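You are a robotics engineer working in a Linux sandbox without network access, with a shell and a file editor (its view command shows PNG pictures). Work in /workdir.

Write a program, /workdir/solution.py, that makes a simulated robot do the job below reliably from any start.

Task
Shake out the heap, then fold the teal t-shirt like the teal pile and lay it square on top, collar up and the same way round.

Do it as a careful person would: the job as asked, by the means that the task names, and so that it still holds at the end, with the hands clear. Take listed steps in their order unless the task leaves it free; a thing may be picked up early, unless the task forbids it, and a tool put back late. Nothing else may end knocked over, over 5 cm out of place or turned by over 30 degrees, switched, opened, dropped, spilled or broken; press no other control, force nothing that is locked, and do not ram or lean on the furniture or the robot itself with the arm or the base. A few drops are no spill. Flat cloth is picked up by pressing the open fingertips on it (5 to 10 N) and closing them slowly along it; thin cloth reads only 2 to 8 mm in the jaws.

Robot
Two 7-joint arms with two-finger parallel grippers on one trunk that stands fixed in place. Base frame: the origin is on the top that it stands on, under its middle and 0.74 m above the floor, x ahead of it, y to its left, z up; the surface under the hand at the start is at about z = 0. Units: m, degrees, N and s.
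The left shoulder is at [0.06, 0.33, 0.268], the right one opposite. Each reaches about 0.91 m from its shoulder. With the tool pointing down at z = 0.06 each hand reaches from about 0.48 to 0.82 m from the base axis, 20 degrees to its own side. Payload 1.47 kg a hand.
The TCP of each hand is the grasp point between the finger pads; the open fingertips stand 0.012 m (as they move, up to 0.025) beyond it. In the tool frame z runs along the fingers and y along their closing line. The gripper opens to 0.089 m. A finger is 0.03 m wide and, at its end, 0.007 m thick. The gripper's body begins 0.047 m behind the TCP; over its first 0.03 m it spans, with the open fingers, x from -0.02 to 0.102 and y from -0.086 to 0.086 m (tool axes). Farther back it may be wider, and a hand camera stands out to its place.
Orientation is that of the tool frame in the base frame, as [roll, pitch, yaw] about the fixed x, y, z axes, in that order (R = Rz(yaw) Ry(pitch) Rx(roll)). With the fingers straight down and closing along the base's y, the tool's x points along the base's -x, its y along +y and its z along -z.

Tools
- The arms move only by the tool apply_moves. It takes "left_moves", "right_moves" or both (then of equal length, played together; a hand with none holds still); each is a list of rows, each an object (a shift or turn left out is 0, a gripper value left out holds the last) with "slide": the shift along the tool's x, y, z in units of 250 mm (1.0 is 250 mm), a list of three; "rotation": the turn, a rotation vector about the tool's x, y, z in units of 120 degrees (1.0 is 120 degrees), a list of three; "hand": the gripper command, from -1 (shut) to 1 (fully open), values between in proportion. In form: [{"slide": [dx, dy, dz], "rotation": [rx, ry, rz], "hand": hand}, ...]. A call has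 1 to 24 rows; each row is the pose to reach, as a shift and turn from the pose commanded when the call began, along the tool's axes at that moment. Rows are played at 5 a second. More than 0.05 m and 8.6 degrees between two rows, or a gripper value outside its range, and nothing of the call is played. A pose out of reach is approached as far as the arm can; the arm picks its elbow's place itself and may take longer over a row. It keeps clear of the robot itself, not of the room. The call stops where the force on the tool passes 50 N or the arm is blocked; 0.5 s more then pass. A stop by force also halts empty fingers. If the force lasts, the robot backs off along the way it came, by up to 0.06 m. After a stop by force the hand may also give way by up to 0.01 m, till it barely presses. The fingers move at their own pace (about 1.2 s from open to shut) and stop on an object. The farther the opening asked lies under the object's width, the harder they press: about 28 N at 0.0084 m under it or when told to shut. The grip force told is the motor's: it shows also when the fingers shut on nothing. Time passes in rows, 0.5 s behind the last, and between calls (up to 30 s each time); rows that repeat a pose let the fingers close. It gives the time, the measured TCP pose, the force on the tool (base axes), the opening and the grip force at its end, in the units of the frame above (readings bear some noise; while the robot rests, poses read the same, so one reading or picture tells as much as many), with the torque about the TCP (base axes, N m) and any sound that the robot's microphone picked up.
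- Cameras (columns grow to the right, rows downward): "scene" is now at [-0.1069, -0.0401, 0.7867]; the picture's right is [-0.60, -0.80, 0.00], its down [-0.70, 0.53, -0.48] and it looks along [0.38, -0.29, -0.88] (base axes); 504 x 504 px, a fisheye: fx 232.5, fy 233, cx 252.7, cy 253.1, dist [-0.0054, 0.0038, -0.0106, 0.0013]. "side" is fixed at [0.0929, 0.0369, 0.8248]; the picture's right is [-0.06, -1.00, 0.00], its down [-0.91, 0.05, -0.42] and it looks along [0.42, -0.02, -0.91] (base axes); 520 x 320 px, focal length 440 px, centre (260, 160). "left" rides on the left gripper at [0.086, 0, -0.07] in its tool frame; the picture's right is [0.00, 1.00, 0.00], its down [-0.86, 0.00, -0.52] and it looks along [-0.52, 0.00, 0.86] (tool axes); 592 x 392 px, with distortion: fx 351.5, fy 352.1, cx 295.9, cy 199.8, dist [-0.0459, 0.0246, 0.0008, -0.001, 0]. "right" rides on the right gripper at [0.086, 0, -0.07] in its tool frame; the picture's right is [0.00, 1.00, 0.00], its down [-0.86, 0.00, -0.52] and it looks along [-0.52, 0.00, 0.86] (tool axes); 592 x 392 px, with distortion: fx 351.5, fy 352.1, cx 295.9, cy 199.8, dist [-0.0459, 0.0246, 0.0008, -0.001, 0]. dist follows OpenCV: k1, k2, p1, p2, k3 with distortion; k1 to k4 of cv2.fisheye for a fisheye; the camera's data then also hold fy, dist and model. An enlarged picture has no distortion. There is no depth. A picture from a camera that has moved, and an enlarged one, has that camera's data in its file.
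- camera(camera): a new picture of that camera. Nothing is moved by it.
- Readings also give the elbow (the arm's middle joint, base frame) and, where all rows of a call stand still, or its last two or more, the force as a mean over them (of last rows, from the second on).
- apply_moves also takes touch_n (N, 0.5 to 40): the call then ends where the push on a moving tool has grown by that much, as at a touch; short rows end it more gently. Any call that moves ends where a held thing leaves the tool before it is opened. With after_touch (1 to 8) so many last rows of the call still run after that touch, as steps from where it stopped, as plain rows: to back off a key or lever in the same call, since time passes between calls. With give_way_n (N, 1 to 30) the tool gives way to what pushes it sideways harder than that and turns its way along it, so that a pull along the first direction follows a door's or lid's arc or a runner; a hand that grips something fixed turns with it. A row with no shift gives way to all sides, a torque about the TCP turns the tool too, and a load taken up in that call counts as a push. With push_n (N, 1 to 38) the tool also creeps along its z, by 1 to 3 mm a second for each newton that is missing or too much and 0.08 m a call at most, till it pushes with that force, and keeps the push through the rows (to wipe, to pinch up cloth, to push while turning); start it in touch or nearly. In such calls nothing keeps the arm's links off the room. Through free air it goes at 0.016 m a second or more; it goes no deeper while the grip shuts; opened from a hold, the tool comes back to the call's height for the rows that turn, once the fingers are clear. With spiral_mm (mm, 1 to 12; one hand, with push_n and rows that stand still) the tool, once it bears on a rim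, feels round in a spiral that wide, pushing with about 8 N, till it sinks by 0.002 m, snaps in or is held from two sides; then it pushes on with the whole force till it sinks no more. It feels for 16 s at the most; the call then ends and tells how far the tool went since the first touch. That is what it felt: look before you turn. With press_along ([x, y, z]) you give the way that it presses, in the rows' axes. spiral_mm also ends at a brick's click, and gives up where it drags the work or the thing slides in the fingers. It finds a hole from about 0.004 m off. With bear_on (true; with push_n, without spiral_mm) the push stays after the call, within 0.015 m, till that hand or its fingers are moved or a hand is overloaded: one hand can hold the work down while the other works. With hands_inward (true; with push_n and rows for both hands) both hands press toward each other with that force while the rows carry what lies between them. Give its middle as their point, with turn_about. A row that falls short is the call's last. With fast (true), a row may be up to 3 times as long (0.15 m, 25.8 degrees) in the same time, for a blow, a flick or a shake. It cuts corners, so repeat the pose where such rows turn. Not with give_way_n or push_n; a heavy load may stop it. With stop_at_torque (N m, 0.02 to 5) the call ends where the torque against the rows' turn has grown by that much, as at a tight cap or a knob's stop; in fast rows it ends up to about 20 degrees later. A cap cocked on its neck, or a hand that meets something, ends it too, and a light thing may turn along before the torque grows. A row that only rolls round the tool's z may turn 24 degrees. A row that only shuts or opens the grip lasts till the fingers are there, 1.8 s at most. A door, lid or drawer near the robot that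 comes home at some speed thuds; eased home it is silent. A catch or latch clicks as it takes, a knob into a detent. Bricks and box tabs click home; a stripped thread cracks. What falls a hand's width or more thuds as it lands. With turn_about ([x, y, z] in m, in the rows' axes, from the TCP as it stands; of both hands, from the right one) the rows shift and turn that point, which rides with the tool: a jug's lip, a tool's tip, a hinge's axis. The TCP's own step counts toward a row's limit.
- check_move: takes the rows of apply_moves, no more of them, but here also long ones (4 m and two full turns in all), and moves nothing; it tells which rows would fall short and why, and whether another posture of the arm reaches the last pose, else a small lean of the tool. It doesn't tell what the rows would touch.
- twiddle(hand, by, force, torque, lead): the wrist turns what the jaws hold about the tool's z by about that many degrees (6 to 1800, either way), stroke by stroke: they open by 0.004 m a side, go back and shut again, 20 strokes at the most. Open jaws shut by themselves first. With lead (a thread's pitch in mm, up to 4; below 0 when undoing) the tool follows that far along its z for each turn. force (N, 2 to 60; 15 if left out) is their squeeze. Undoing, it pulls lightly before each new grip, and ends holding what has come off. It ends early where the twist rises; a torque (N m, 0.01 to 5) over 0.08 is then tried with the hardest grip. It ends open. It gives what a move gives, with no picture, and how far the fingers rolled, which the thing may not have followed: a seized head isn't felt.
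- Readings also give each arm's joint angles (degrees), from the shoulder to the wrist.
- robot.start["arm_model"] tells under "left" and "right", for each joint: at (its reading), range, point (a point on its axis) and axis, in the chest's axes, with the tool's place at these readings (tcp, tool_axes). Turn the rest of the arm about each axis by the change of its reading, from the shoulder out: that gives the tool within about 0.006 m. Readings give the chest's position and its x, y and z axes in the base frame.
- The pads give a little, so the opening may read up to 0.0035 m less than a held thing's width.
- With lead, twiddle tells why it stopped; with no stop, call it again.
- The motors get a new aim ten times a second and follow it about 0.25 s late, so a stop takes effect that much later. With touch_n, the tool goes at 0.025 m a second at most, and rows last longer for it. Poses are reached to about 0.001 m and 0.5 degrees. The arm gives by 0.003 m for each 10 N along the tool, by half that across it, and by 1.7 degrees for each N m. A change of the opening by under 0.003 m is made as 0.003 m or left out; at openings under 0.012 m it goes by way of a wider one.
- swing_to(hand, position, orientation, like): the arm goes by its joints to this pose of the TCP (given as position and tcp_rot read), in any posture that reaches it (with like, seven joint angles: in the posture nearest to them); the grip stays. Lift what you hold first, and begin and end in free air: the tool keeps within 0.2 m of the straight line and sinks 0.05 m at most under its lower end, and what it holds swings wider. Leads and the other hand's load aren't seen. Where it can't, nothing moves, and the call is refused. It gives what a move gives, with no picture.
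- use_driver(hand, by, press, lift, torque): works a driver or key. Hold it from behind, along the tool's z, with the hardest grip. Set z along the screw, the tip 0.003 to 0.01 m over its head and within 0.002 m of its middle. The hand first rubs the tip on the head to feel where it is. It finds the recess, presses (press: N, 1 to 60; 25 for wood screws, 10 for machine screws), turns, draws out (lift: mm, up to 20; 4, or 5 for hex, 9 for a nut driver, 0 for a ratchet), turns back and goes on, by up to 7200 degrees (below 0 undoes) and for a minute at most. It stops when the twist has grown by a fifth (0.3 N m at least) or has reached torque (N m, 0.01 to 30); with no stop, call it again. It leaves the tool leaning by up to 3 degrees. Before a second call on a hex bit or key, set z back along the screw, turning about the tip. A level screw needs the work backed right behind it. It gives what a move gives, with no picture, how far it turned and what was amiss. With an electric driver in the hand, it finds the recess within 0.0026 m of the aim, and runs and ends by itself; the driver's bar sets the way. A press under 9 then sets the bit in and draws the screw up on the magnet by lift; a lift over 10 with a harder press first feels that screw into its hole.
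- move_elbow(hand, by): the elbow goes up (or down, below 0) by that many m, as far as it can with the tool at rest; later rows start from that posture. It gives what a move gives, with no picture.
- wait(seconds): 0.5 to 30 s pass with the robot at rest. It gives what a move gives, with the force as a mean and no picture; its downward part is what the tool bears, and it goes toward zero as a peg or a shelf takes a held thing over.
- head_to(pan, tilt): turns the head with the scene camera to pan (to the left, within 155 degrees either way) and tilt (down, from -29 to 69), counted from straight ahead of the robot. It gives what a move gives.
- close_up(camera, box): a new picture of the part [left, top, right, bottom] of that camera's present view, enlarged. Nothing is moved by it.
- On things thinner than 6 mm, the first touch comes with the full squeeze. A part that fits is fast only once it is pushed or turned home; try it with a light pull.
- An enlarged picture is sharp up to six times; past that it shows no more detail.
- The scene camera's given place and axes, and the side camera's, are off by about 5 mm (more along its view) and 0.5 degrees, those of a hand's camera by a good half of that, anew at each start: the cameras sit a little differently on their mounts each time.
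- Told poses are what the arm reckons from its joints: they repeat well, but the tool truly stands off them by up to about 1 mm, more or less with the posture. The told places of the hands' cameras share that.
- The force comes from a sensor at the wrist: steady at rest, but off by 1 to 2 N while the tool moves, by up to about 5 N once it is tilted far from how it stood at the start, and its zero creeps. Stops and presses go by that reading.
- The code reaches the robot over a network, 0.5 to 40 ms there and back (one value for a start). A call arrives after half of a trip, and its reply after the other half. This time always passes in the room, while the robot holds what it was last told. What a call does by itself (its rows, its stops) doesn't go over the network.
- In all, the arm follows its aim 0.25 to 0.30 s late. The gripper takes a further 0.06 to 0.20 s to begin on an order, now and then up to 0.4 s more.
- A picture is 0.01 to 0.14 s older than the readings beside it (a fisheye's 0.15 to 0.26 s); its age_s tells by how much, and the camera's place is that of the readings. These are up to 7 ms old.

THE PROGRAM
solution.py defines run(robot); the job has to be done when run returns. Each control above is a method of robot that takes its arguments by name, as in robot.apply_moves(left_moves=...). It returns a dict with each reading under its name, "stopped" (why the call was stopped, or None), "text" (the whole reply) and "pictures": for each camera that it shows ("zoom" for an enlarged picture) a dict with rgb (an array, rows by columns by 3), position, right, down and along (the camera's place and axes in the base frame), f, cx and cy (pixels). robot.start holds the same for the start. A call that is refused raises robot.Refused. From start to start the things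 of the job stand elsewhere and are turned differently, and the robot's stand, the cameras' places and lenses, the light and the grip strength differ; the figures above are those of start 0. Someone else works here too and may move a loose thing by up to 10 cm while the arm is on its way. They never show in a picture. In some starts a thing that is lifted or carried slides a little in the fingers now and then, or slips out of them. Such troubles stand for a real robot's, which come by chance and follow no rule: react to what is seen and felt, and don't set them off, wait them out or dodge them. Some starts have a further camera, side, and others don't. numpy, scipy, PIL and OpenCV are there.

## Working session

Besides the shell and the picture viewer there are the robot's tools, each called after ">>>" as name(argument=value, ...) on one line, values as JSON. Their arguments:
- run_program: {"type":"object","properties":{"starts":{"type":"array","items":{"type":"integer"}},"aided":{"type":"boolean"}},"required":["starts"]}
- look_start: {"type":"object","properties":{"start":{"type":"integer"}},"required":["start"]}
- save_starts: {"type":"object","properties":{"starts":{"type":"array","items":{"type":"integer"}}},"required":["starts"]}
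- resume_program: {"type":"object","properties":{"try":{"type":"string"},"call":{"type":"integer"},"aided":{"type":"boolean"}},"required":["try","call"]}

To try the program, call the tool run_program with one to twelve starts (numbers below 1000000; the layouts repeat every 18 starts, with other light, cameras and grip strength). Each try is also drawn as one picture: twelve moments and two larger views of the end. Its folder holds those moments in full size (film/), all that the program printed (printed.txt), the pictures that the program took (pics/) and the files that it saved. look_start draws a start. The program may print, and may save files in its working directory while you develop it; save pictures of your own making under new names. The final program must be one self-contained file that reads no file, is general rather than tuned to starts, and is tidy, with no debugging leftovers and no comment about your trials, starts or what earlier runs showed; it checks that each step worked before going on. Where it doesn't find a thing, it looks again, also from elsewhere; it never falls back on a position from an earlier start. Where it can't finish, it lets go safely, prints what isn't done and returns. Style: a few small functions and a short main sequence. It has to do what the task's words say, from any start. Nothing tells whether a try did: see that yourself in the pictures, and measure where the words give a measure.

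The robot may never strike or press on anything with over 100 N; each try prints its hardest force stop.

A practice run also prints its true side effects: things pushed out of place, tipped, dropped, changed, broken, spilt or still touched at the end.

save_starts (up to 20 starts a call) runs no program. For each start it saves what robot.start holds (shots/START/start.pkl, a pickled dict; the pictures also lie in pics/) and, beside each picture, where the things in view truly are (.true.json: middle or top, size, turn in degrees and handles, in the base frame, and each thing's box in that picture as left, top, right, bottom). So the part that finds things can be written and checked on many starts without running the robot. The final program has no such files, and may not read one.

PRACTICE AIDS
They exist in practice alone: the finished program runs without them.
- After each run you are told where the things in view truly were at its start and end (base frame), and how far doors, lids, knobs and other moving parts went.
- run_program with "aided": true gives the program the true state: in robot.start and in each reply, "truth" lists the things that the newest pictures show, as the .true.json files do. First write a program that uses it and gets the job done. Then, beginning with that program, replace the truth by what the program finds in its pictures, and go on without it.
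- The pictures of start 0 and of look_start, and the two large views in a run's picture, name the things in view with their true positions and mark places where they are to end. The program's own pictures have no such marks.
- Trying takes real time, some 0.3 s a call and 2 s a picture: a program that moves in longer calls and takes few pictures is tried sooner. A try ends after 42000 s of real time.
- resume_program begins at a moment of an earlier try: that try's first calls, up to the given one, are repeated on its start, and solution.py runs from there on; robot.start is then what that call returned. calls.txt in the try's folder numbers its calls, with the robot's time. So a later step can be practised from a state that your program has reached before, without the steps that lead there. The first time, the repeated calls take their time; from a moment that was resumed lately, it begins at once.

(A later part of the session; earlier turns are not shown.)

>>> run_program(starts=[600024,600025,600026,600027,600028,600029,600030,600031,600032,600033,600034,600035])

```text
start 600024: the program ran to its end; ended at 183 s after 98 calls; force stops 0; side effects: none; picture: runs/046_start600024/film.png
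truly, at the start (base frame, m): teal t-shirt middle [0.459, -0.073, 0.032], its own corners (two of the hem, then the upper outer ends) [[0.455, 0.006, 0.001], [0.464, -0.066, 0.001], [0.361, -0.123, 0.001], [0.536, -0.018, 0.001]], the middle of its top edge [0.437, -0.157, 0.005], 20% lying open; folded teal t-shirt middle [0.31, 0.172, 0.031], turned -89.0 degrees; folded teal t-shirt middle [0.309, 0.175, 0.01], turned -92.0 degrees; storm peg middle [0.36, 0.37, 0.008], turned -82.0 degrees; storm peg middle [0.42, 0.37, 0.008], turned -100.0 degrees; laundry tray middle [0.608, 0.236, 0.03], turned -94.0 degrees; peg tin middle [0.25, 0.37, 0.02], turned -90.0 degrees
truly, at the end (base frame, m): teal t-shirt middle [0.299, 0.175, 0.057], its own corners (two of the hem, then the upper outer ends) [[0.383, 0.237, 0.045], [0.387, 0.128, 0.046], [0.357, 0.14, 0.056], [0.326, 0.173, 0.058]], the middle of its top edge [0.412, 0.174, 0.043], 27% lying open; folded orange shorts middle [0.329, -0.624, 0.024], turned -89.0 degrees; storm peg middle [0.36, 0.37, 0.008], turned -82.0 degrees; folded orange shorts middle [0.309, -0.627, 0.008], turned -91.0 degrees; peg tin middle [0.25, 0.37, 0.02], turned -90.0 degrees; storm peg middle [0.42, 0.37, 0.008], turned -100.0 degrees; folded teal t-shirt middle [0.31, 0.172, 0.031], turned -89.0 degrees; folded teal t-shirt middle [0.309, 0.175, 0.01], turned -92.0 degrees; orange shorts middle [0.613, -0.6, 0.038], its own corners (two of the hem, then the upper outer ends) [[0.568, -0.589, 0.005], [0.577, -0.719, 0.005], [0.681, -0.718, 0.01], [0.707, -0.57, 0.006]], the middle of its top edge [0.634, -0.675, 0.005], 18% lying open; laundry tray middle [0.62, -0.62, 0.03], turned -90.0 degrees; laundry tray middle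 [0.608, 0.236, 0.03], turned -94.0 degrees
The shirt lies folded on the pile.

start 600025: the program ran to its end; ended at 181 s after 98 calls; force stops 0; side effects: none; picture: runs/046_start600025/film.png
truly, at the start (base frame, m): teal t-shirt middle [0.459, -0.073, 0.032], its own corners (two of the hem, then the upper outer ends) [[0.455, 0.006, 0.001], [0.464, -0.066, 0.001], [0.361, -0.123, 0.001], [0.536, -0.018, 0.001]], the middle of its top edge [0.437, -0.157, 0.005], 20% lying open; folded teal t-shirt middle [0.302, 0.146, 0.031], turned -94.0 degrees; folded teal t-shirt middle [0.3, 0.145, 0.01], turned -96.0 degrees; laundry tray middle [0.602, 0.236, 0.03], turned -96.0 degrees; storm peg middle [0.36, 0.37, 0.008], turned -82.0 degrees; storm peg middle [0.42, 0.37, 0.008], turned -100.0 degrees
truly, at the end (base frame, m): teal t-shirt middle [0.295, 0.143, 0.056], its own corners (two of the hem, then the upper outer ends) [[0.381, 0.173, 0.046], [0.369, 0.091, 0.046], [0.339, 0.116, 0.066], [0.322, 0.141, 0.054]], the middle of its top edge [0.409, 0.137, 0.043], 28% lying open; folded orange shorts middle [0.329, -0.624, 0.024], turned -89.0 degrees; storm peg middle [0.36, 0.37, 0.008], turned -82.0 degrees; folded orange shorts middle [0.309, -0.627, 0.008], turned -91.0 degrees; peg tin middle [0.25, 0.37, 0.02], turned -90.0 degrees; storm peg middle [0.42, 0.37, 0.008], turned -100.0 degrees; folded teal t-shirt middle [0.302, 0.146, 0.031], turned -94.0 degrees; orange shorts middle [0.613, -0.6, 0.038], its own corners (two of the hem, then the upper outer ends) [[0.568, -0.589, 0.005], [0.577, -0.719, 0.005], [0.681, -0.718, 0.01], [0.707, -0.57, 0.006]], the middle of its top edge [0.634, -0.675, 0.005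], 18% lying open; folded teal t-shirt middle [0.3, 0.145, 0.01], turned -96.0 degrees; laundry tray middle [0.62, -0.62, 0.03], turned -90.0 degrees; laundry tray middle [0.602, 0.236, 0.03], turned -96.0 degrees
The shirt lies folded on the pile.

start 600026: the program ran to its end; ended at 176 s after 100 calls; force stops 0; side effects: none; picture: runs/046_start600026/film.png
truly, at the start (base frame, m): teal t-shirt middle [0.441, -0.067, 0.032], its own corners (two of the hem, then the upper outer ends) [[0.445, -0.146, 0.001], [0.436, -0.074, 0.001], [0.539, -0.018, 0.001], [0.364, -0.122, 0.001]], the middle of its top edge [0.463, 0.017, 0.005], 21% lying open; folded teal t-shirt middle [0.322, 0.145, 0.031], turned -83.0 degrees; folded teal t-shirt middle [0.322, 0.152, 0.01], turned -86.0 degrees; laundry tray middle [0.605, 0.221, 0.03], turned -89.0 degrees; storm peg middle [0.36, 0.37, 0.008], turned -82.0 degrees; storm peg middle [0.42, 0.37, 0.008], turned -100.0 degrees; peg tin middle [0.25, 0.37, 0.02], turned -90.0 degrees
truly, at the end (base frame, m): teal t-shirt middle [0.314, 0.141, 0.057], its own corners (two of the hem, then the upper outer ends) [[0.401, 0.215, 0.048], [0.405, 0.116, 0.048], [0.364, 0.119, 0.056], [0.343, 0.165, 0.049]], the middle of its top edge [0.423, 0.148, 0.043], 27% lying open; folded orange shorts middle [0.329, -0.624, 0.024], turned -89.0 degrees; storm peg middle [0.36, 0.37, 0.008], turned -82.0 degrees; folded orange shorts middle [0.309, -0.627, 0.008], turned -91.0 degrees; peg tin middle [0.25, 0.37, 0.02], turned -90.0 degrees; storm peg middle [0.42, 0.37, 0.008], turned -100.0 degrees; folded teal t-shirt middle [0.322, 0.145, 0.031], turned -83.0 degrees; orange shorts middle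 [0.613, -0.6, 0.038], its own corners (two of the hem, then the upper outer ends) [[0.568, -0.589, 0.005], [0.577, -0.719, 0.005], [0.681, -0.718, 0.01], [0.707, -0.57, 0.006]], the middle of its top edge [0.634, -0.675, 0.005], 18% lying open; folded teal t-shirt middle [0.322, 0.152, 0.01], turned -86.0 degrees; laundry tray middle [0.62, -0.62, 0.03], turned -90.0 degrees; laundry tray middle [0.605, 0.221, 0.03], turned -89.0 degrees
The shirt lies folded on the pile.

start 600027: the program ran to its end; ended at 180 s after 99 calls; force stops 0; side effects: none; picture: runs/046_start600027/film.png
truly, at the start (base frame, m): teal t-shirt middle [0.441, -0.067, 0.032], its own corners (two of the hem, then the upper outer ends) [[0.445, -0.146, 0.001], [0.436, -0.074, 0.001], [0.539, -0.018, 0.001], [0.364, -0.122, 0.001]], the middle of its top edge [0.463, 0.017, 0.005], 21% lying open; folded teal t-shirt middle [0.347, 0.146, 0.031], turned -87.0 degrees; folded teal t-shirt middle [0.347, 0.151, 0.01], turned -89.0 degrees; laundry tray middle [0.611, 0.251, 0.03], turned -89.0 degrees; orange shorts middle [0.613, -0.6, 0.038], its own corners (two of the hem, then the upper outer ends) [[0.568, -0.589, 0.005], [0.577, -0.719, 0.005], [0.681, -0.718, 0.01], [0.707, -0.57, 0.006]], the middle of its top edge [0.634, -0.675, 0.005], 18% lying open; storm peg middle [0.36, 0.37, 0.008], turned -82.0 degrees; storm peg middle [0.42, 0.37, 0.008], turned -100.0 degrees; folded orange shorts middle [0.329, -0.624, 0.024], turned -89.0 degrees; folded orange shorts middle [0.309, -0.627, 0.008], turned -91.0 degrees; peg tin middle [0.25, 0.37, 0.02], turned -90.0 degrees; laundry tray middle [0.62, -0.62, 0.03], turned -90.0 degrees
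truly, at the end (base frame, m): teal t-shirt middle [0.343, 0.148, 0.055], its own corners (two of the hem, then the upper outer ends) [[0.43, 0.202, 0.049], [0.428, 0.082, 0.049], [0.401, 0.12, 0.052], [0.399, 0.17, 0.047]], the middle of its top edge [0.457, 0.165, 0.043], 28% lying open; folded orange shorts middle [0.329, -0.624, 0.024], turned -89.0 degrees; storm peg middle [0.36, 0.37, 0.008], turned -82.0 degrees; folded orange shorts middle [0.309, -0.627, 0.008], turned -91.0 degrees; peg tin middle [0.25, 0.37, 0.02], turned -90.0 degrees; storm peg middle [0.42, 0.37, 0.008], turned -100.0 degrees; folded teal t-shirt middle [0.347, 0.146, 0.031], turned -87.0 degrees; orange shorts middle [0.613, -0.6, 0.038], its own corners (two of the hem, then the upper outer ends) [[0.568, -0.589, 0.005], [0.577, -0.719, 0.005], [0.681, -0.718, 0.01], [0.707, -0.57, 0.006]], the middle of its top edge [0.634, -0.675, 0.005], 18% lying open; folded teal t-shirt middle [0.347, 0.151, 0.01], turned -89.0 degrees; laundry tray middle [0.62, -0.62, 0.03], turned -90.0 degrees; laundry tray middle [0.611, 0.251, 0.03], turned -89.0 degrees
The shirt lies folded on the pile.

start 600028: the program ran to its end; ended at 172 s after 98 calls; force stops 0; side effects: none; picture: runs/046_start600028/film.png
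truly, at the start (base frame, m): teal t-shirt middle [0.459, -0.073, 0.032], its own corners (two of the hem, then the upper outer ends) [[0.455, 0.006, 0.001], [0.464, -0.066, 0.001], [0.361, -0.123, 0.001], [0.536, -0.018, 0.001]], the middle of its top edge [0.437, -0.157, 0.005], 20% lying open; folded teal t-shirt middle [0.295, 0.157, 0.031], turned -89.0 degrees; folded teal t-shirt middle [0.294, 0.16, 0.01], turned -92.0 degrees; laundry tray middle [0.595, 0.228, 0.03], turned -93.0 degrees; storm peg middle [0.36, 0.37, 0.008], turned -82.0 degrees; storm peg middle [0.42, 0.37, 0.008], turned -100.0 degrees; peg tin middle [0.25, 0.37, 0.02], turned -90.0 degrees
truly, at the end (base frame, m): teal t-shirt middle [0.292, 0.162, 0.056], its own corners (two of the hem, then the upper outer ends) [[0.383, 0.208, 0.047], [0.381, 0.116, 0.046], [0.362, 0.14, 0.051], [0.343, 0.142, 0.052]], the middle of its top edge [0.404, 0.168, 0.043], 27% lying open; folded orange shorts middle [0.329, -0.624, 0.024], turned -89.0 degrees; storm peg middle [0.36, 0.37, 0.008], turned -82.0 degrees; folded orange shorts middle [0.309, -0.627, 0.008], turned -91.0 degrees; peg tin middle [0.25, 0.37, 0.02], turned -90.0 degrees; storm peg middle [0.42, 0.37, 0.008], turned -100.0 degrees; folded teal t-shirt middle [0.295, 0.157, 0.031], turned -89.0 degrees; folded teal t-shirt middle [0.294, 0.16, 0.01], turned -92.0 degrees; orange shorts middle [0.613, -0.6, 0.038], its own corners (two of the hem, then the upper outer ends) [[0.568, -0.589, 0.005], [0.577, -0.719, 0.005], [0.681, -0.718, 0.01], [0.707, -0.57, 0.006]], the middle of its top edge [0.634, -0.675, 0.005], 18% lying open; laundry tray middle [0.62, -0.62, 0.03], turned -90.0 degrees; laundry tray middle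 [0.595, 0.228, 0.03], turned -93.0 degrees
The shirt lies folded on the pile.

start 600029: the program ran to its end; ended at 235 s after 128 calls; force stops 0; side effects: none; picture: runs/046_start600029/film.png
truly, at the start (base frame, m): teal t-shirt middle [0.459, -0.073, 0.032], its own corners (two of the hem, then the upper outer ends) [[0.455, 0.006, 0.001], [0.464, -0.066, 0.001], [0.361, -0.123, 0.001], [0.536, -0.018, 0.001]], the middle of its top edge [0.437, -0.157, 0.005], 20% lying open; folded teal t-shirt middle [0.3, 0.167, 0.031], turned -104.0 degrees; folded teal t-shirt middle [0.298, 0.169, 0.01], turned -106.0 degrees; storm peg middle [0.36, 0.37, 0.008], turned -82.0 degrees; storm peg middle [0.42, 0.37, 0.008], turned -100.0 degrees; laundry tray middle [0.599, 0.244, 0.03], turned -91.0 degrees; folded orange shorts middle [0.329, -0.624, 0.024], turned -89.0 degrees; peg tin middle [0.25, 0.37, 0.02], turned -90.0 degrees; folded orange shorts middle [0.309, -0.627, 0.008], turned -91.0 degrees
truly, at the end (base frame, m): teal t-shirt middle [0.293, 0.177, 0.056], its own corners (two of the hem, then the upper outer ends) [[0.389, 0.226, 0.046], [0.368, 0.075, 0.049], [0.328, 0.15, 0.047], [0.34, 0.181, 0.047]], the middle of its top edge [0.401, 0.142, 0.043], 29% lying open; folded orange shorts middle [0.329, -0.624, 0.024], turned -89.0 degrees; storm peg middle [0.36, 0.37, 0.008], turned -82.0 degrees; folded orange shorts middle [0.309, -0.627, 0.008], turned -91.0 degrees; peg tin middle [0.25, 0.37, 0.02], turned -90.0 degrees; storm peg middle [0.42, 0.37, 0.008], turned -100.0 degrees; folded teal t-shirt middle [0.3, 0.167, 0.031], turned -104.0 degrees; folded teal t-shirt middle [0.298, 0.169, 0.01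], turned -106.0 degrees; orange shorts middle [0.613, -0.6, 0.038], its own corners (two of the hem, then the upper outer ends) [[0.568, -0.589, 0.005], [0.577, -0.719, 0.005], [0.681, -0.718, 0.01], [0.707, -0.57, 0.006]], the middle of its top edge [0.634, -0.675, 0.005], 18% lying open; laundry tray middle [0.62, -0.62, 0.03], turned -90.0 degrees; laundry tray middle [0.599, 0.244, 0.03], turned -91.0 degrees
The shirt lies folded on the pile.

start 600030: the program ran to its end; ended at 237 s after 131 calls; force stops 0; side effects: none; picture: runs/046_start600030/film.png
truly, at the start (base frame, m): teal t-shirt middle [0.441, -0.067, 0.032], its own corners (two of the hem, then the upper outer ends) [[0.445, -0.146, 0.001], [0.436, -0.074, 0.001], [0.539, -0.018, 0.001], [0.364, -0.122, 0.001]], the middle of its top edge [0.463, 0.017, 0.005], 21% lying open; folded teal t-shirt middle [0.304, 0.184, 0.031], turned -110.0 degrees; folded teal t-shirt middle [0.303, 0.19, 0.01], turned -113.0 degrees; storm peg middle [0.36, 0.37, 0.008], turned -82.0 degrees; storm peg middle [0.42, 0.37, 0.008], turned -100.0 degrees; peg tin middle [0.25, 0.37, 0.02], turned -90.0 degrees; laundry tray middle [0.619, 0.245, 0.03], turned -90.0 degrees
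truly, at the end (base frame, m): teal t-shirt middle [0.303, 0.186, 0.055], its own corners (two of the hem, then the upper outer ends) [[0.41, 0.193, 0.048], [0.369, 0.126, 0.051], [0.333, 0.127, 0.059], [0.364, 0.156, 0.053]], the middle of its top edge [0.402, 0.142, 0.043], 28% lying open; folded orange shorts middle [0.329, -0.624, 0.024], turned -89.0 degrees; storm peg middle [0.36, 0.37, 0.008], turned -82.0 degrees; folded orange shorts middle [0.309, -0.627, 0.008], turned -91.0 degrees; peg tin middle [0.25, 0.37, 0.02], turned -90.0 degrees; storm peg middle [0.42, 0.37, 0.008], turned -100.0 degrees; folded teal t-shirt middle [0.304, 0.184, 0.031], turned -110.0 degrees; folded teal t-shirt middle [0.303, 0.19, 0.01], turned -113.0 degrees; orange shorts middle [0.613, -0.6, 0.038], its own corners (two of the hem, then the upper outer ends) [[0.568, -0.589, 0.005], [0.577, -0.719, 0.005], [0.681, -0.718, 0.01], [0.707, -0.57, 0.006]], the middle of its top edge [0.634, -0.675, 0.005], 18% lying open; laundry tray middle [0.62, -0.62, 0.03], turned -90.0 degrees; laundry tray middle [0.619, 0.245, 0.03], turned -90.0 degrees
Not done: the shirt is on the pile, but a side sticks out by 1.5 cm.

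start 600031: the program ran to its end; ended at 177 s after 99 calls; force stops 0; side effects: none; picture: runs/046_start600031/film.png
truly, at the start (base frame, m): teal t-shirt middle [0.441, 0.033, 0.032], its own corners (two of the hem, then the upper outer ends) [[0.445, -0.046, 0.001], [0.436, 0.026, 0.001], [0.539, 0.082, 0.001], [0.364, -0.022, 0.001]], the middle of its top edge [0.463, 0.117, 0.005], 21% lying open; folded teal t-shirt middle [0.32, 0.274, 0.031], turned -91.0 degrees; folded teal t-shirt middle [0.318, 0.276, 0.01], turned -93.0 degrees; laundry tray middle [0.597, 0.339, 0.03], turned -88.0 degrees; storm peg middle [0.42, 0.47, 0.008], turned -100.0 degrees; storm peg middle [0.36, 0.47, 0.008], turned -82.0 degrees; peg tin middle [0.25, 0.47, 0.02], turned -90.0 degrees; folded orange shorts middle [0.329, -0.524, 0.024], turned -89.0 degrees
truly, at the end (base frame, m): teal t-shirt middle [0.308, 0.273, 0.057], its own corners (two of the hem, then the upper outer ends) [[0.39, 0.314, 0.047], [0.369, 0.239, 0.059], [0.348, 0.244, 0.069], [0.354, 0.294, 0.06]], the middle of its top edge [0.419, 0.275, 0.043], 27% lying open; folded orange shorts middle [0.329, -0.524, 0.024], turned -89.0 degrees; folded orange shorts middle [0.309, -0.527, 0.008], turned -91.0 degrees; storm peg middle [0.36, 0.47, 0.008], turned -82.0 degrees; peg tin middle [0.25, 0.47, 0.02], turned -90.0 degrees; folded teal t-shirt middle [0.32, 0.274, 0.031], turned -91.0 degrees; storm peg middle [0.42, 0.47, 0.008], turned -100.0 degrees; folded teal t-shirt middle [0.318, 0.276, 0.01], turned -93.0 degrees; orange shorts middle [0.613, -0.5, 0.038], its own corners (two of the hem, then the upper outer ends) [[0.568, -0.489, 0.005], [0.577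, -0.619, 0.005], [0.681, -0.618, 0.01], [0.707, -0.47, 0.006]], the middle of its top edge [0.634, -0.575, 0.005], 18% lying open; laundry tray middle [0.597, 0.339, 0.03], turned -88.0 degrees; laundry tray middle [0.62, -0.52, 0.03], turned -90.0 degrees
The shirt lies folded on the pile.

start 600032: the program ran to its end; ended at 195 s after 104 calls; force stops 0; side effects: none; picture: runs/046_start600032/film.png
truly, at the start (base frame, m): teal t-shirt middle [0.441, -0.067, 0.032], its own corners (two of the hem, then the upper outer ends) [[0.445, -0.146, 0.001], [0.436, -0.074, 0.001], [0.539, -0.018, 0.001], [0.364, -0.122, 0.001]], the middle of its top edge [0.463, 0.017, 0.005], 21% lying open; folded teal t-shirt middle [0.328, 0.176, 0.031], turned -85.0 degrees; folded teal t-shirt middle [0.328, 0.182, 0.01], turned -87.0 degrees; storm peg middle [0.36, 0.37, 0.008], turned -82.0 degrees; storm peg middle [0.42, 0.37, 0.008], turned -100.0 degrees; laundry tray middle [0.62, 0.26, 0.03], turned -90.0 degrees
truly, at the end (base frame, m): teal t-shirt middle [0.317, 0.174, 0.059], its own corners (two of the hem, then the upper outer ends) [[0.393, 0.228, 0.051], [0.388, 0.153, 0.05], [0.376, 0.168, 0.063], [0.363, 0.201, 0.061]], the middle of its top edge [0.432, 0.19, 0.043], 27% lying open; folded orange shorts middle [0.329, -0.624, 0.024], turned -89.0 degrees; storm peg middle [0.36, 0.37, 0.008], turned -82.0 degrees; folded orange shorts middle [0.309, -0.627, 0.008], turned -91.0 degrees; peg tin middle [0.25, 0.37, 0.02], turned -90.0 degrees; storm peg middle [0.42, 0.37, 0.008], turned -100.0 degrees; folded teal t-shirt middle [0.328, 0.176, 0.031], turned -85.0 degrees; folded teal t-shirt middle [0.328,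 0.182, 0.01], turned -87.0 degrees; orange shorts middle [0.613, -0.6, 0.038], its own corners (two of the hem, then the upper outer ends) [[0.568, -0.589, 0.005], [0.577, -0.719, 0.005], [0.681, -0.718, 0.01], [0.707, -0.57, 0.006]], the middle of its top edge [0.634, -0.675, 0.005], 18% lying open; laundry tray middle [0.62, -0.62, 0.03], turned -90.0 degrees; laundry tray middle [0.62, 0.26, 0.03], turned -90.0 degrees
The shirt lies folded on the pile.

start 600033: the program ran to its end; ended at 194 s after 108 calls; force stops 0; side effects: none; picture: runs/046_start600033/film.png
truly, at the start (base frame, m): teal t-shirt middle [0.459, -0.073, 0.032], its own corners (two of the hem, then the upper outer ends) [[0.455, 0.006, 0.001], [0.464, -0.066, 0.001], [0.361, -0.123, 0.001], [0.536, -0.018, 0.001]], the middle of its top edge [0.437, -0.157, 0.005], 20% lying open; folded teal t-shirt middle [0.306, 0.182, 0.031], turned -103.0 degrees; folded teal t-shirt middle [0.304, 0.184, 0.01], turned -105.0 degrees; laundry tray middle [0.61, 0.212, 0.03], turned -91.0 degrees; storm peg middle [0.42, 0.37, 0.008], turned -100.0 degrees; storm peg middle [0.36, 0.37, 0.008], turned -82.0 degrees; peg tin middle [0.25, 0.37, 0.02], turned -90.0 degrees
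truly, at the end (base frame, m): teal t-shirt middle [0.299, 0.183, 0.057], its own corners (two of the hem, then the upper outer ends) [[0.402, 0.213, 0.048], [0.375, 0.136, 0.056], [0.347, 0.15, 0.063], [0.327, 0.188, 0.053]], the middle of its top edge [0.396, 0.153, 0.043], 27% lying open; folded orange shorts middle [0.329, -0.624, 0.024], turned -89.0 degrees; storm peg middle [0.36, 0.37, 0.008], turned -82.0 degrees; folded orange shorts middle [0.309, -0.627, 0.008], turned -91.0 degrees; peg tin middle [0.25, 0.37, 0.02], turned -90.0 degrees; storm peg middle [0.42, 0.37, 0.008], turned -100.0 degrees; folded teal t-shirt middle [0.306, 0.182, 0.031], turned -103.0 degrees; folded teal t-shirt middle [0.304, 0.184, 0.01], turned -105.0 degrees; orange shorts middle [0.613, -0.6, 0.038], its own corners (two of the hem, then the upper outer ends) [[0.568, -0.589, 0.005], [0.577, -0.719, 0.005], [0.681, -0.718, 0.01], [0.707, -0.57, 0.006]], the middle of its top edge [0.634, -0.675, 0.005], 18% lying open; laundry tray middle [0.62, -0.62, 0.03], turned -90.0 degrees
The shirt lies folded on the pile.

start 600034: the program ran to its end; ended at 186 s after 109 calls; force stops 0; side effects: none; picture: runs/046_start600034/film.png
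truly, at the start (base frame, m): teal t-shirt middle [0.441, -0.067, 0.032], its own corners (two of the hem, then the upper outer ends) [[0.445, -0.146, 0.001], [0.436, -0.074, 0.001], [0.539, -0.018, 0.001], [0.364, -0.122, 0.001]], the middle of its top edge [0.463, 0.017, 0.005], 21% lying open; folded teal t-shirt middle [0.325, 0.172, 0.031], turned -97.0 degrees; folded teal t-shirt middle [0.323, 0.169, 0.01], turned -100.0 degrees; storm peg middle [0.36, 0.37, 0.008], turned -82.0 degrees; storm peg middle [0.42, 0.37, 0.008], turned -100.0 degrees; laundry tray middle [0.61, 0.237, 0.03], turned -92.0 degrees; peg tin middle [0.25, 0.37, 0.02], turned -90.0 degrees
truly, at the end (base frame, m): teal t-shirt middle [0.319, 0.176, 0.057], its own corners (two of the hem, then the upper outer ends) [[0.418, 0.219, 0.047], [0.36, 0.127, 0.062], [0.364, 0.142, 0.068], [0.353, 0.166, 0.055]], the middle of its top edge [0.435, 0.163, 0.043], 27% lying open; folded orange shorts middle [0.329, -0.624, 0.024], turned -89.0 degrees; storm peg middle [0.36, 0.37, 0.008], turned -82.0 degrees; folded orange shorts middle [0.31, -0.627, 0.008], turned -91.0 degrees; peg tin middle [0.25, 0.37, 0.02], turned -90.0 degrees; storm peg middle [0.42, 0.37, 0.008], turned -100.0 degrees; folded teal t-shirt middle [0.325, 0.172, 0.031], turned -97.0 degrees; folded teal t-shirt middle [0.323, 0.169, 0.01], turned -100.0 degrees; orange shorts middle [0.614, -0.599, 0.038], its own corners (two of the hem, then the upper outer ends) [[0.568, -0.589, 0.005], [0.577, -0.719, 0.005], [0.682, -0.717, 0.01], [0.707, -0.569, 0.006]], the middle of its top edge [0.634, -0.675, 0.005], 18% lying open; laundry tray middle [0.62, -0.62, 0.03], turned -90.0 degrees; laundry tray middle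 [0.61, 0.237, 0.03], turned -92.0 degrees
The shirt lies folded on the pile.

start 600035: the program ran to its end; ended at 185 s after 99 calls; force stops 0; side effects: none; picture: runs/046_start600035/film.png
truly, at the start (base frame, m): teal t-shirt middle [0.441, -0.067, 0.032], its own corners (two of the hem, then the upper outer ends) [[0.445, -0.146, 0.001], [0.436, -0.074, 0.001], [0.539, -0.018, 0.001], [0.364, -0.122, 0.001]], the middle of its top edge [0.463, 0.017, 0.005], 21% lying open; folded teal t-shirt middle [0.288, 0.194, 0.031], turned -97.0 degrees; folded teal t-shirt middle [0.287, 0.191, 0.01], turned -100.0 degrees; laundry tray middle [0.61, 0.256, 0.03], turned -89.0 degrees; storm peg middle [0.36, 0.37, 0.008], turned -82.0 degrees; storm peg middle [0.42, 0.37, 0.008], turned -100.0 degrees
truly, at the end (base frame, m): teal t-shirt middle [0.283, 0.192, 0.057], its own corners (two of the hem, then the upper outer ends) [[0.382, 0.253, 0.043], [0.36, 0.12, 0.052], [0.316, 0.129, 0.066], [0.327, 0.179, 0.052]], the middle of its top edge [0.388, 0.186, 0.043], 28% lying open; folded orange shorts middle [0.329, -0.624, 0.024], turned -89.0 degrees; storm peg middle [0.36, 0.37, 0.008], turned -82.0 degrees; folded orange shorts middle [0.309, -0.627, 0.008], turned -91.0 degrees; peg tin middle [0.25, 0.37, 0.02], turned -90.0 degrees; storm peg middle [0.42, 0.37, 0.008], turned -100.0 degrees; folded teal t-shirt middle [0.288, 0.194, 0.031], turned -97.0 degrees; folded teal t-shirt middle [0.287, 0.191, 0.01], turned -100.0 degrees; orange shorts middle [0.613, -0.6, 0.038], its own corners (two of the hem, then the upper outer ends) [[0.568, -0.589, 0.005], [0.577, -0.719, 0.005], [0.681, -0.718, 0.01], [0.707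, -0.57, 0.006]], the middle of its top edge [0.634, -0.675, 0.005], 18% lying open; laundry tray middle [0.62, -0.62, 0.03], turned -90.0 degrees; laundry tray middle [0.61, 0.256, 0.03], turned -89.0 degrees
The shirt lies folded on the pile.
```

```bash
cd /workdir && cmp solution.py tmp/solution_046.py && echo same && python dev/t20.py 046 && cp tmp/v.png tmp/v046_all.png && cat runs/046_*/printed.txt | sort | uniq -c
```

```text
same
046_start600024 pile 214x176 u +113/-115 v far +97/-93 near +85/-80 box 226x191 turn +1.1 fill 0.87 print -3 +1
046_start600025 pile 219x181 u +120/-114 v far +96/-99 near +85/-88 box 233x195 turn +0.8 fill 0.90 print +1 -4
046_start600026 pile 214x176 u +112/-110 v far +91/-94 near +80/-86 box 222x185 turn +0.7 fill 0.90 print -4 -6
046_start600027 pile 211x175 u +120/-111 v far +97/-98 near +85/-79 box 229x194 turn +2.5 fill 0.87 print +1 +9
046_start600028 pile 211x176 u +120/-108 v far +97/-90 near +85/-79 box 227x188 turn +0.9 fill 0.89 print +2 +2
046_start600029 pile 216x177 u +115/-118 v far +114/-95 near +89/-86 box 232x209 turn -0.3 fill 0.85 print -3 +7
046_start600029 pile 216x177 u +114/-117 v far +107/-95 near +91/-86 box 228x203 turn +2.7 fill 0.87 print -3 +6
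046_start600029 pile 216x177 u +114/-117 v far +102/-95 near +91/-86 box 230x199 turn +0.6 fill 0.88 print -3 +6
046_start600029 pile 216x177 u +114/-116 v far +102/-95 near +90/-86 box 228x197 turn +2.5 fill 0.89 print -3 +6
046_start600030 pile 212x176 u +118/-109 v far +109/-97 near +87/-84 box 225x207 turn -0.9 fill 0.86 print +4 +4
046_start600030 pile 212x176 u +118/-110 v far +105/-93 near +88/-84 box 226x198 turn -0.8 fill 0.87 print +3 +5
046_start600030 pile 212x176 u +118/-110 v far +104/-93 near +88/-83 box 227x198 turn -0.6 fill 0.87 print +3 +5
046_start600030 pile 212x176 u +118/-109 v far +103/-94 near +87/-84 box 225x197 turn -0.6 fill 0.88 print +4 +5
046_start600031 pile 216x176 u +116/-116 v far +90/-90 near +80/-86 box 231x180 turn +0.9 fill 0.91 print -2 -2
046_start600032 pile 216x179 u +119/-117 v far +97/-91 near +85/-85 box 234x188 turn +1.4 fill 0.88 print -7 -6
046_start600033 pile 217x180 u +113/-110 v far +101/-97 near +85/-88 box 223x198 turn -0.2 fill 0.87 print -3 -10
046_start600033 pile 217x180 u +112/-111 v far +92/-96 near +85/-88 box 222x188 turn +0.5 fill 0.91 print -3 -9
046_start600034 pile 214x177 u +120/-112 v far +100/-87 near +86/-79 box 233x188 turn -0.1 fill 0.88 print +3 +9
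046_start600034 pile 214x177 u +123/-112 v far +94/-87 near +86/-79 box 233x182 turn -1.6 fill 0.89 print +3 +8
046_start600035 pile 213x178 u +116/-111 v far +100/-96 near +82/-86 box 225x195 turn +2.2 fill 0.86 print -2 +2
      1 Not done: the shirt is on the pile, but a side sticks out by 1.5 cm.
     11 The shirt lies folded on the pile.
```

View /workdir/tmp/v.png

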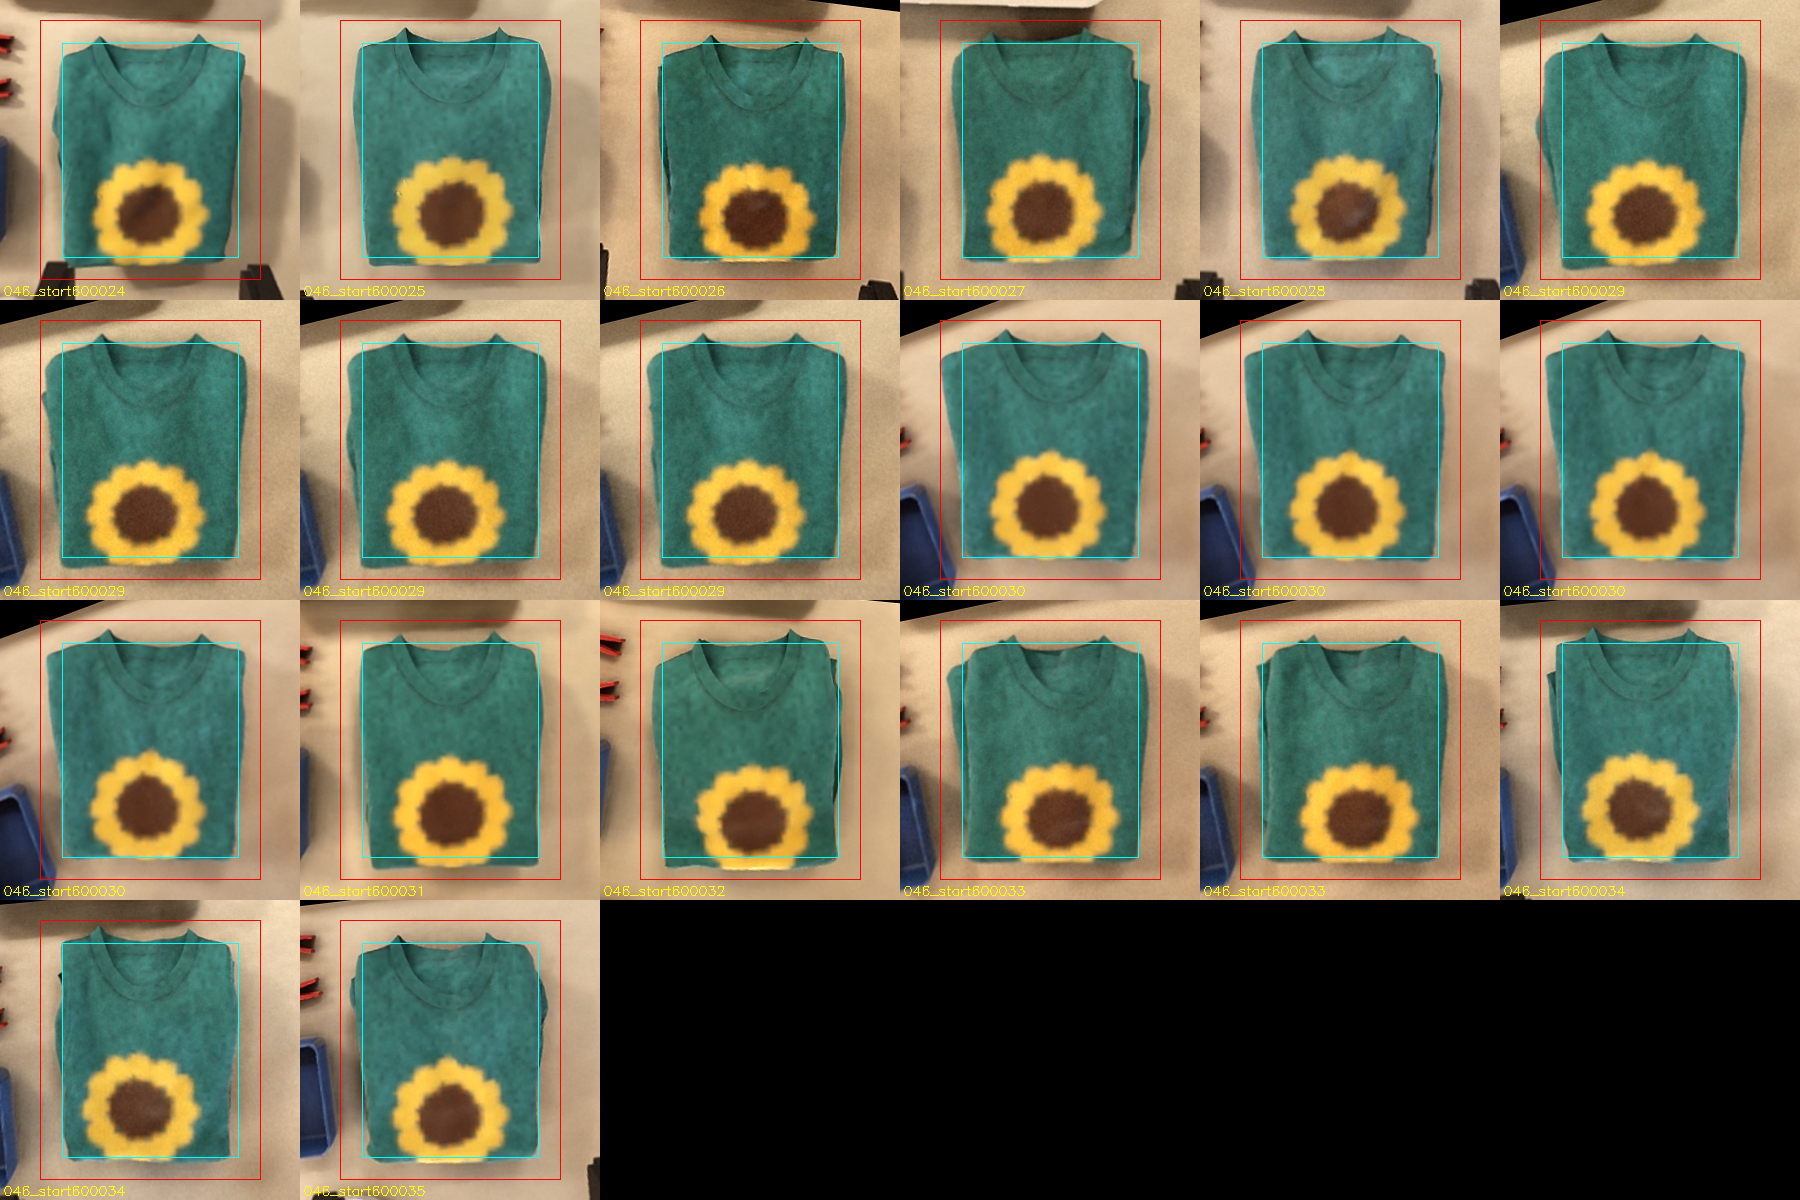

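```bash
cd /workdir && for s in 600032 600035; do awk '{printf "%s:%s:%s ", $1,$2,substr($4,1,3)}' runs/046_start$s/calls.txt; echo; echo; done; ls runs/046_start600032/pics/*.png | xargs -n1 basename | tr '\n' ' '; echo; ls runs/046_start600035/pics/*.png | xargs -n1 basename | tr '\n' ' '; echo; grep -n -i -E "start [0-9]|trial|debug|open\(|pickle|truth|imwrite|sleep" solution.py; grep -n "print(" solution.py
```

```text
1:1.8:app 2:3.4:app 3:3.4:cam 4:3.5:cam 5:4.6:hea 6:4.6:clo 7:4.7:clo 8:5.9:app 9:6.0:cam 10:7.3:app 11:7.4:cam 12:9.8:app 13:9.9:clo 14:12.3:swi 15:13.9:app 16:13.9:cam 17:16.2:swi 18:18.1:swi 19:19.5:app 20:19.5:cam 21:19.6:cam 22:20.9:app 23:24.5:app 24:28.0:app 25:29.4:app 26:32.3:app 27:36.1:app 28:37.7:app 29:37.7:clo 30:41.0:app 31:44.0:app 32:45.2:app 33:47.5:app 34:49.7:app 35:49.8:clo 36:53.4:swi 37:57.3:swi 38:59.0:app 39:59.0:cam 40:59.1:cam 41:60.3:app 42:63.2:app 43:65.8:app 44:70.0:app 45:70.9:app 46:72.6:app 47:75.6:app 48:79.4:app 49:80.5:app 50:82.3:app 51:82.4:clo 52:85.2:swi 53:88.0:swi 54:90.2:app 55:90.2:cam 56:90.3:cam 57:91.3:app 58:94.9:app 59:101.7:app 60:104.7:app 61:108.0:app 62:109.2:app 63:111.5:app 64:111.5:clo 65:113.9:swi 66:115.1:swi 67:117.7:app 68:117.7:cam 69:117.8:cam 70:119.6:app 71:123.2:app 72:130.0:app 73:132.3:app 74:134.6:app 75:136.4:app 76:139.3:app 77:139.3:clo 78:143.3:swi 79:146.2:swi 80:147.7:app 81:147.8:cam 82:147.9:cam 83:148.9:app 84:150.0:app 85:152.8:app 86:156.6:app 87:159.4:app 88:160.3:app 89:163.0:app 90:169.8:app 91:173.2:app 92:176.3:app 93:176.3:clo 94:179.7:app 95:180.7:app 96:182.4:app 97:183.7:app 98:186.3:app 99:187.2:app 100:189.2:app 101:191.7:swi 102:192.9:app 103:192.9:cam 104:195.2:app 

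1:2.4:app 2:4.2:app 3:4.2:cam 4:4.3:cam 5:5.6:hea 6:5.7:clo 7:5.8:clo 8:6.9:app 9:7.0:cam 10:8.3:app 11:8.4:cam 12:10.6:app 13:10.6:clo 14:13.1:swi 15:14.6:app 16:14.7:cam 17:16.9:swi 18:18.8:swi 19:20.9:app 20:21.0:cam 21:21.1:cam 22:22.3:app 23:25.1:app 24:31.8:app 25:33.5:app 26:36.5:app 27:39.6:app 28:41.9:app 29:41.9:clo 30:45.2:app 31:48.2:app 32:50.4:app 33:52.9:app 34:55.7:app 35:55.7:clo 36:59.3:swi 37:63.9:swi 38:65.6:app 39:65.7:cam 40:65.8:cam 41:66.9:app 42:69.7:app 43:72.5:app 44:77.0:app 45:78.6:app 46:82.3:app 47:86.4:app 48:87.3:app 49:89.2:app 50:89.3:clo 51:92.1:swi 52:94.9:swi 53:96.5:app 54:96.5:cam 55:96.6:cam 56:98.4:app 57:101.9:app 58:108.7:app 59:111.0:app 60:113.6:app 61:114.9:app 62:117.2:app 63:117.3:clo 64:119.5:swi 65:120.8:swi 66:122.6:app 67:122.6:cam 68:122.7:cam 69:124.6:app 70:127.3:app 71:134.1:app 72:136.8:app 73:139.2:app 74:140.9:app 75:143.8:app 76:143.8:clo 77:147.8:swi 78:150.7:swi 79:152.1:app 80:152.1:cam 81:152.2:cam 82:153.4:app 83:154.3:app 84:157.1:app 85:160.5:app 86:163.8:app 87:166.8:app 88:166.8:clo 89:170.0:app 90:171.0:app 91:172.0:app 92:173.2:app 93:175.8:app 94:177.4:app 95:179.6:app 96:181.7:swi 97:182.9:app 98:182.9:cam 99:184.9:app 

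000_left.png 000_right.png 000_scene.png 000_side.png 003_left.png 004_right.png 006_zoom.png 007_zoom.png 010_left.png 012_left.png 014_zoom.png 018_left.png 023_left.png 024_right.png 035_zoom.png 043_zoom.png 048_left.png 049_right.png 064_zoom.png 069_left.png 070_right.png 081_zoom.png 086_left.png 087_right.png 098_zoom.png 103_left.png 104_right.png 117_zoom.png 129_left.png 
000_left.png 000_right.png 000_scene.png 000_side.png 003_left.png 004_right.png 007_zoom.png 008_zoom.png 010_left.png 012_left.png 014_zoom.png 018_left.png 023_left.png 024_right.png 035_zoom.png 044_zoom.png 049_left.png 050_right.png 064_zoom.png 069_left.png 070_right.png 081_zoom.png 086_left.png 087_right.png 097_zoom.png 102_left.png 103_right.png 111_zoom.png 123_left.png 
826:        print('While letting go:', trouble)
839:                print('Not done: the shirt is on the pile, but %s.' % fault if fault else 'The shirt lies folded on the pile.')
842:            print('Trying again:', trouble)
845:    print('Not done: how the shirt lies on the pile could not be checked.' if stacked else 'Not done: the shirt is not folded and stacked.')
```

View /workdir/runs/046_start600032/film.png

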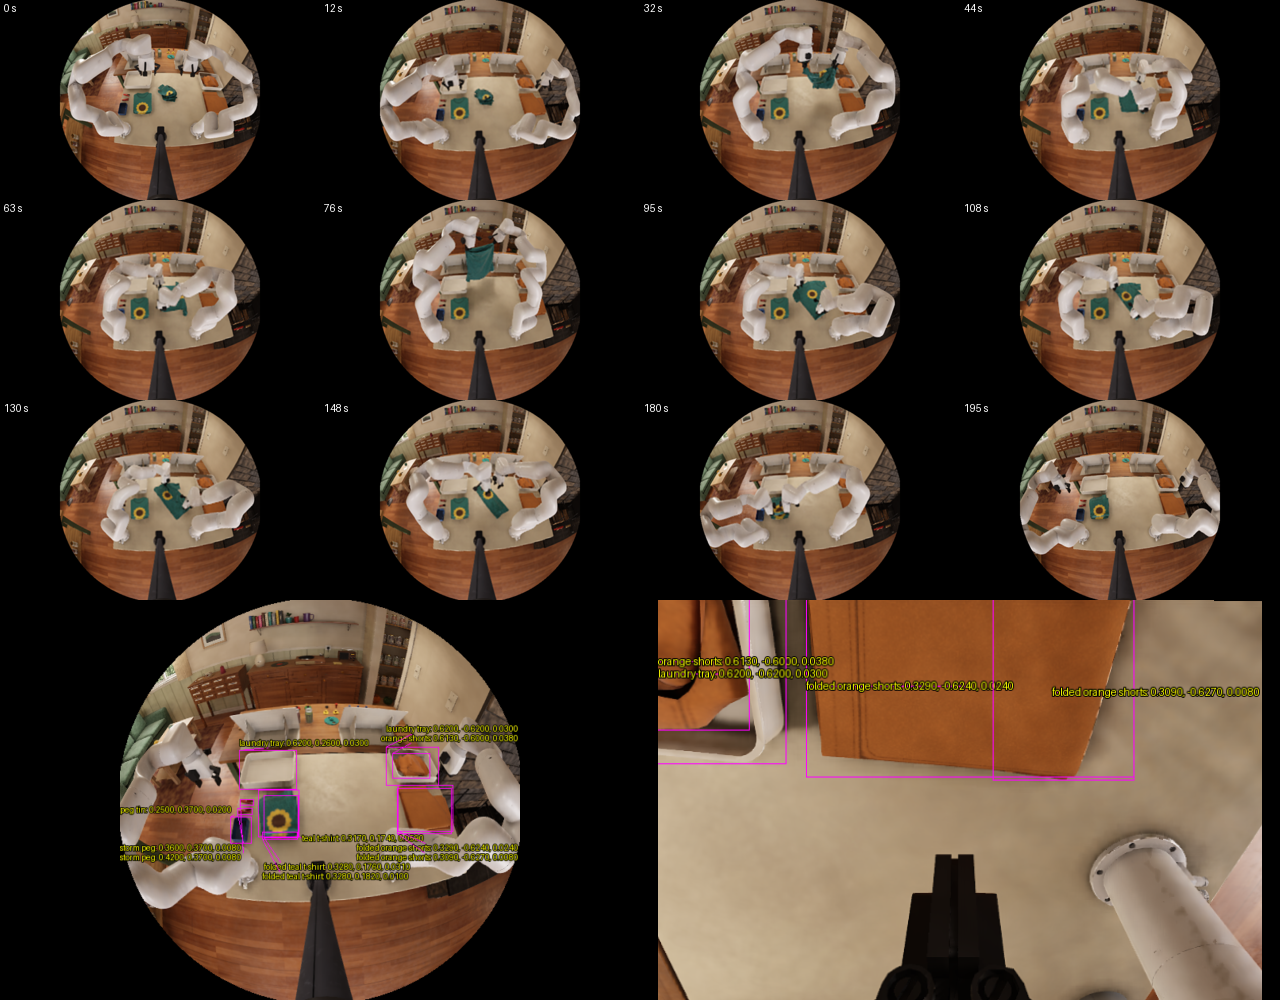

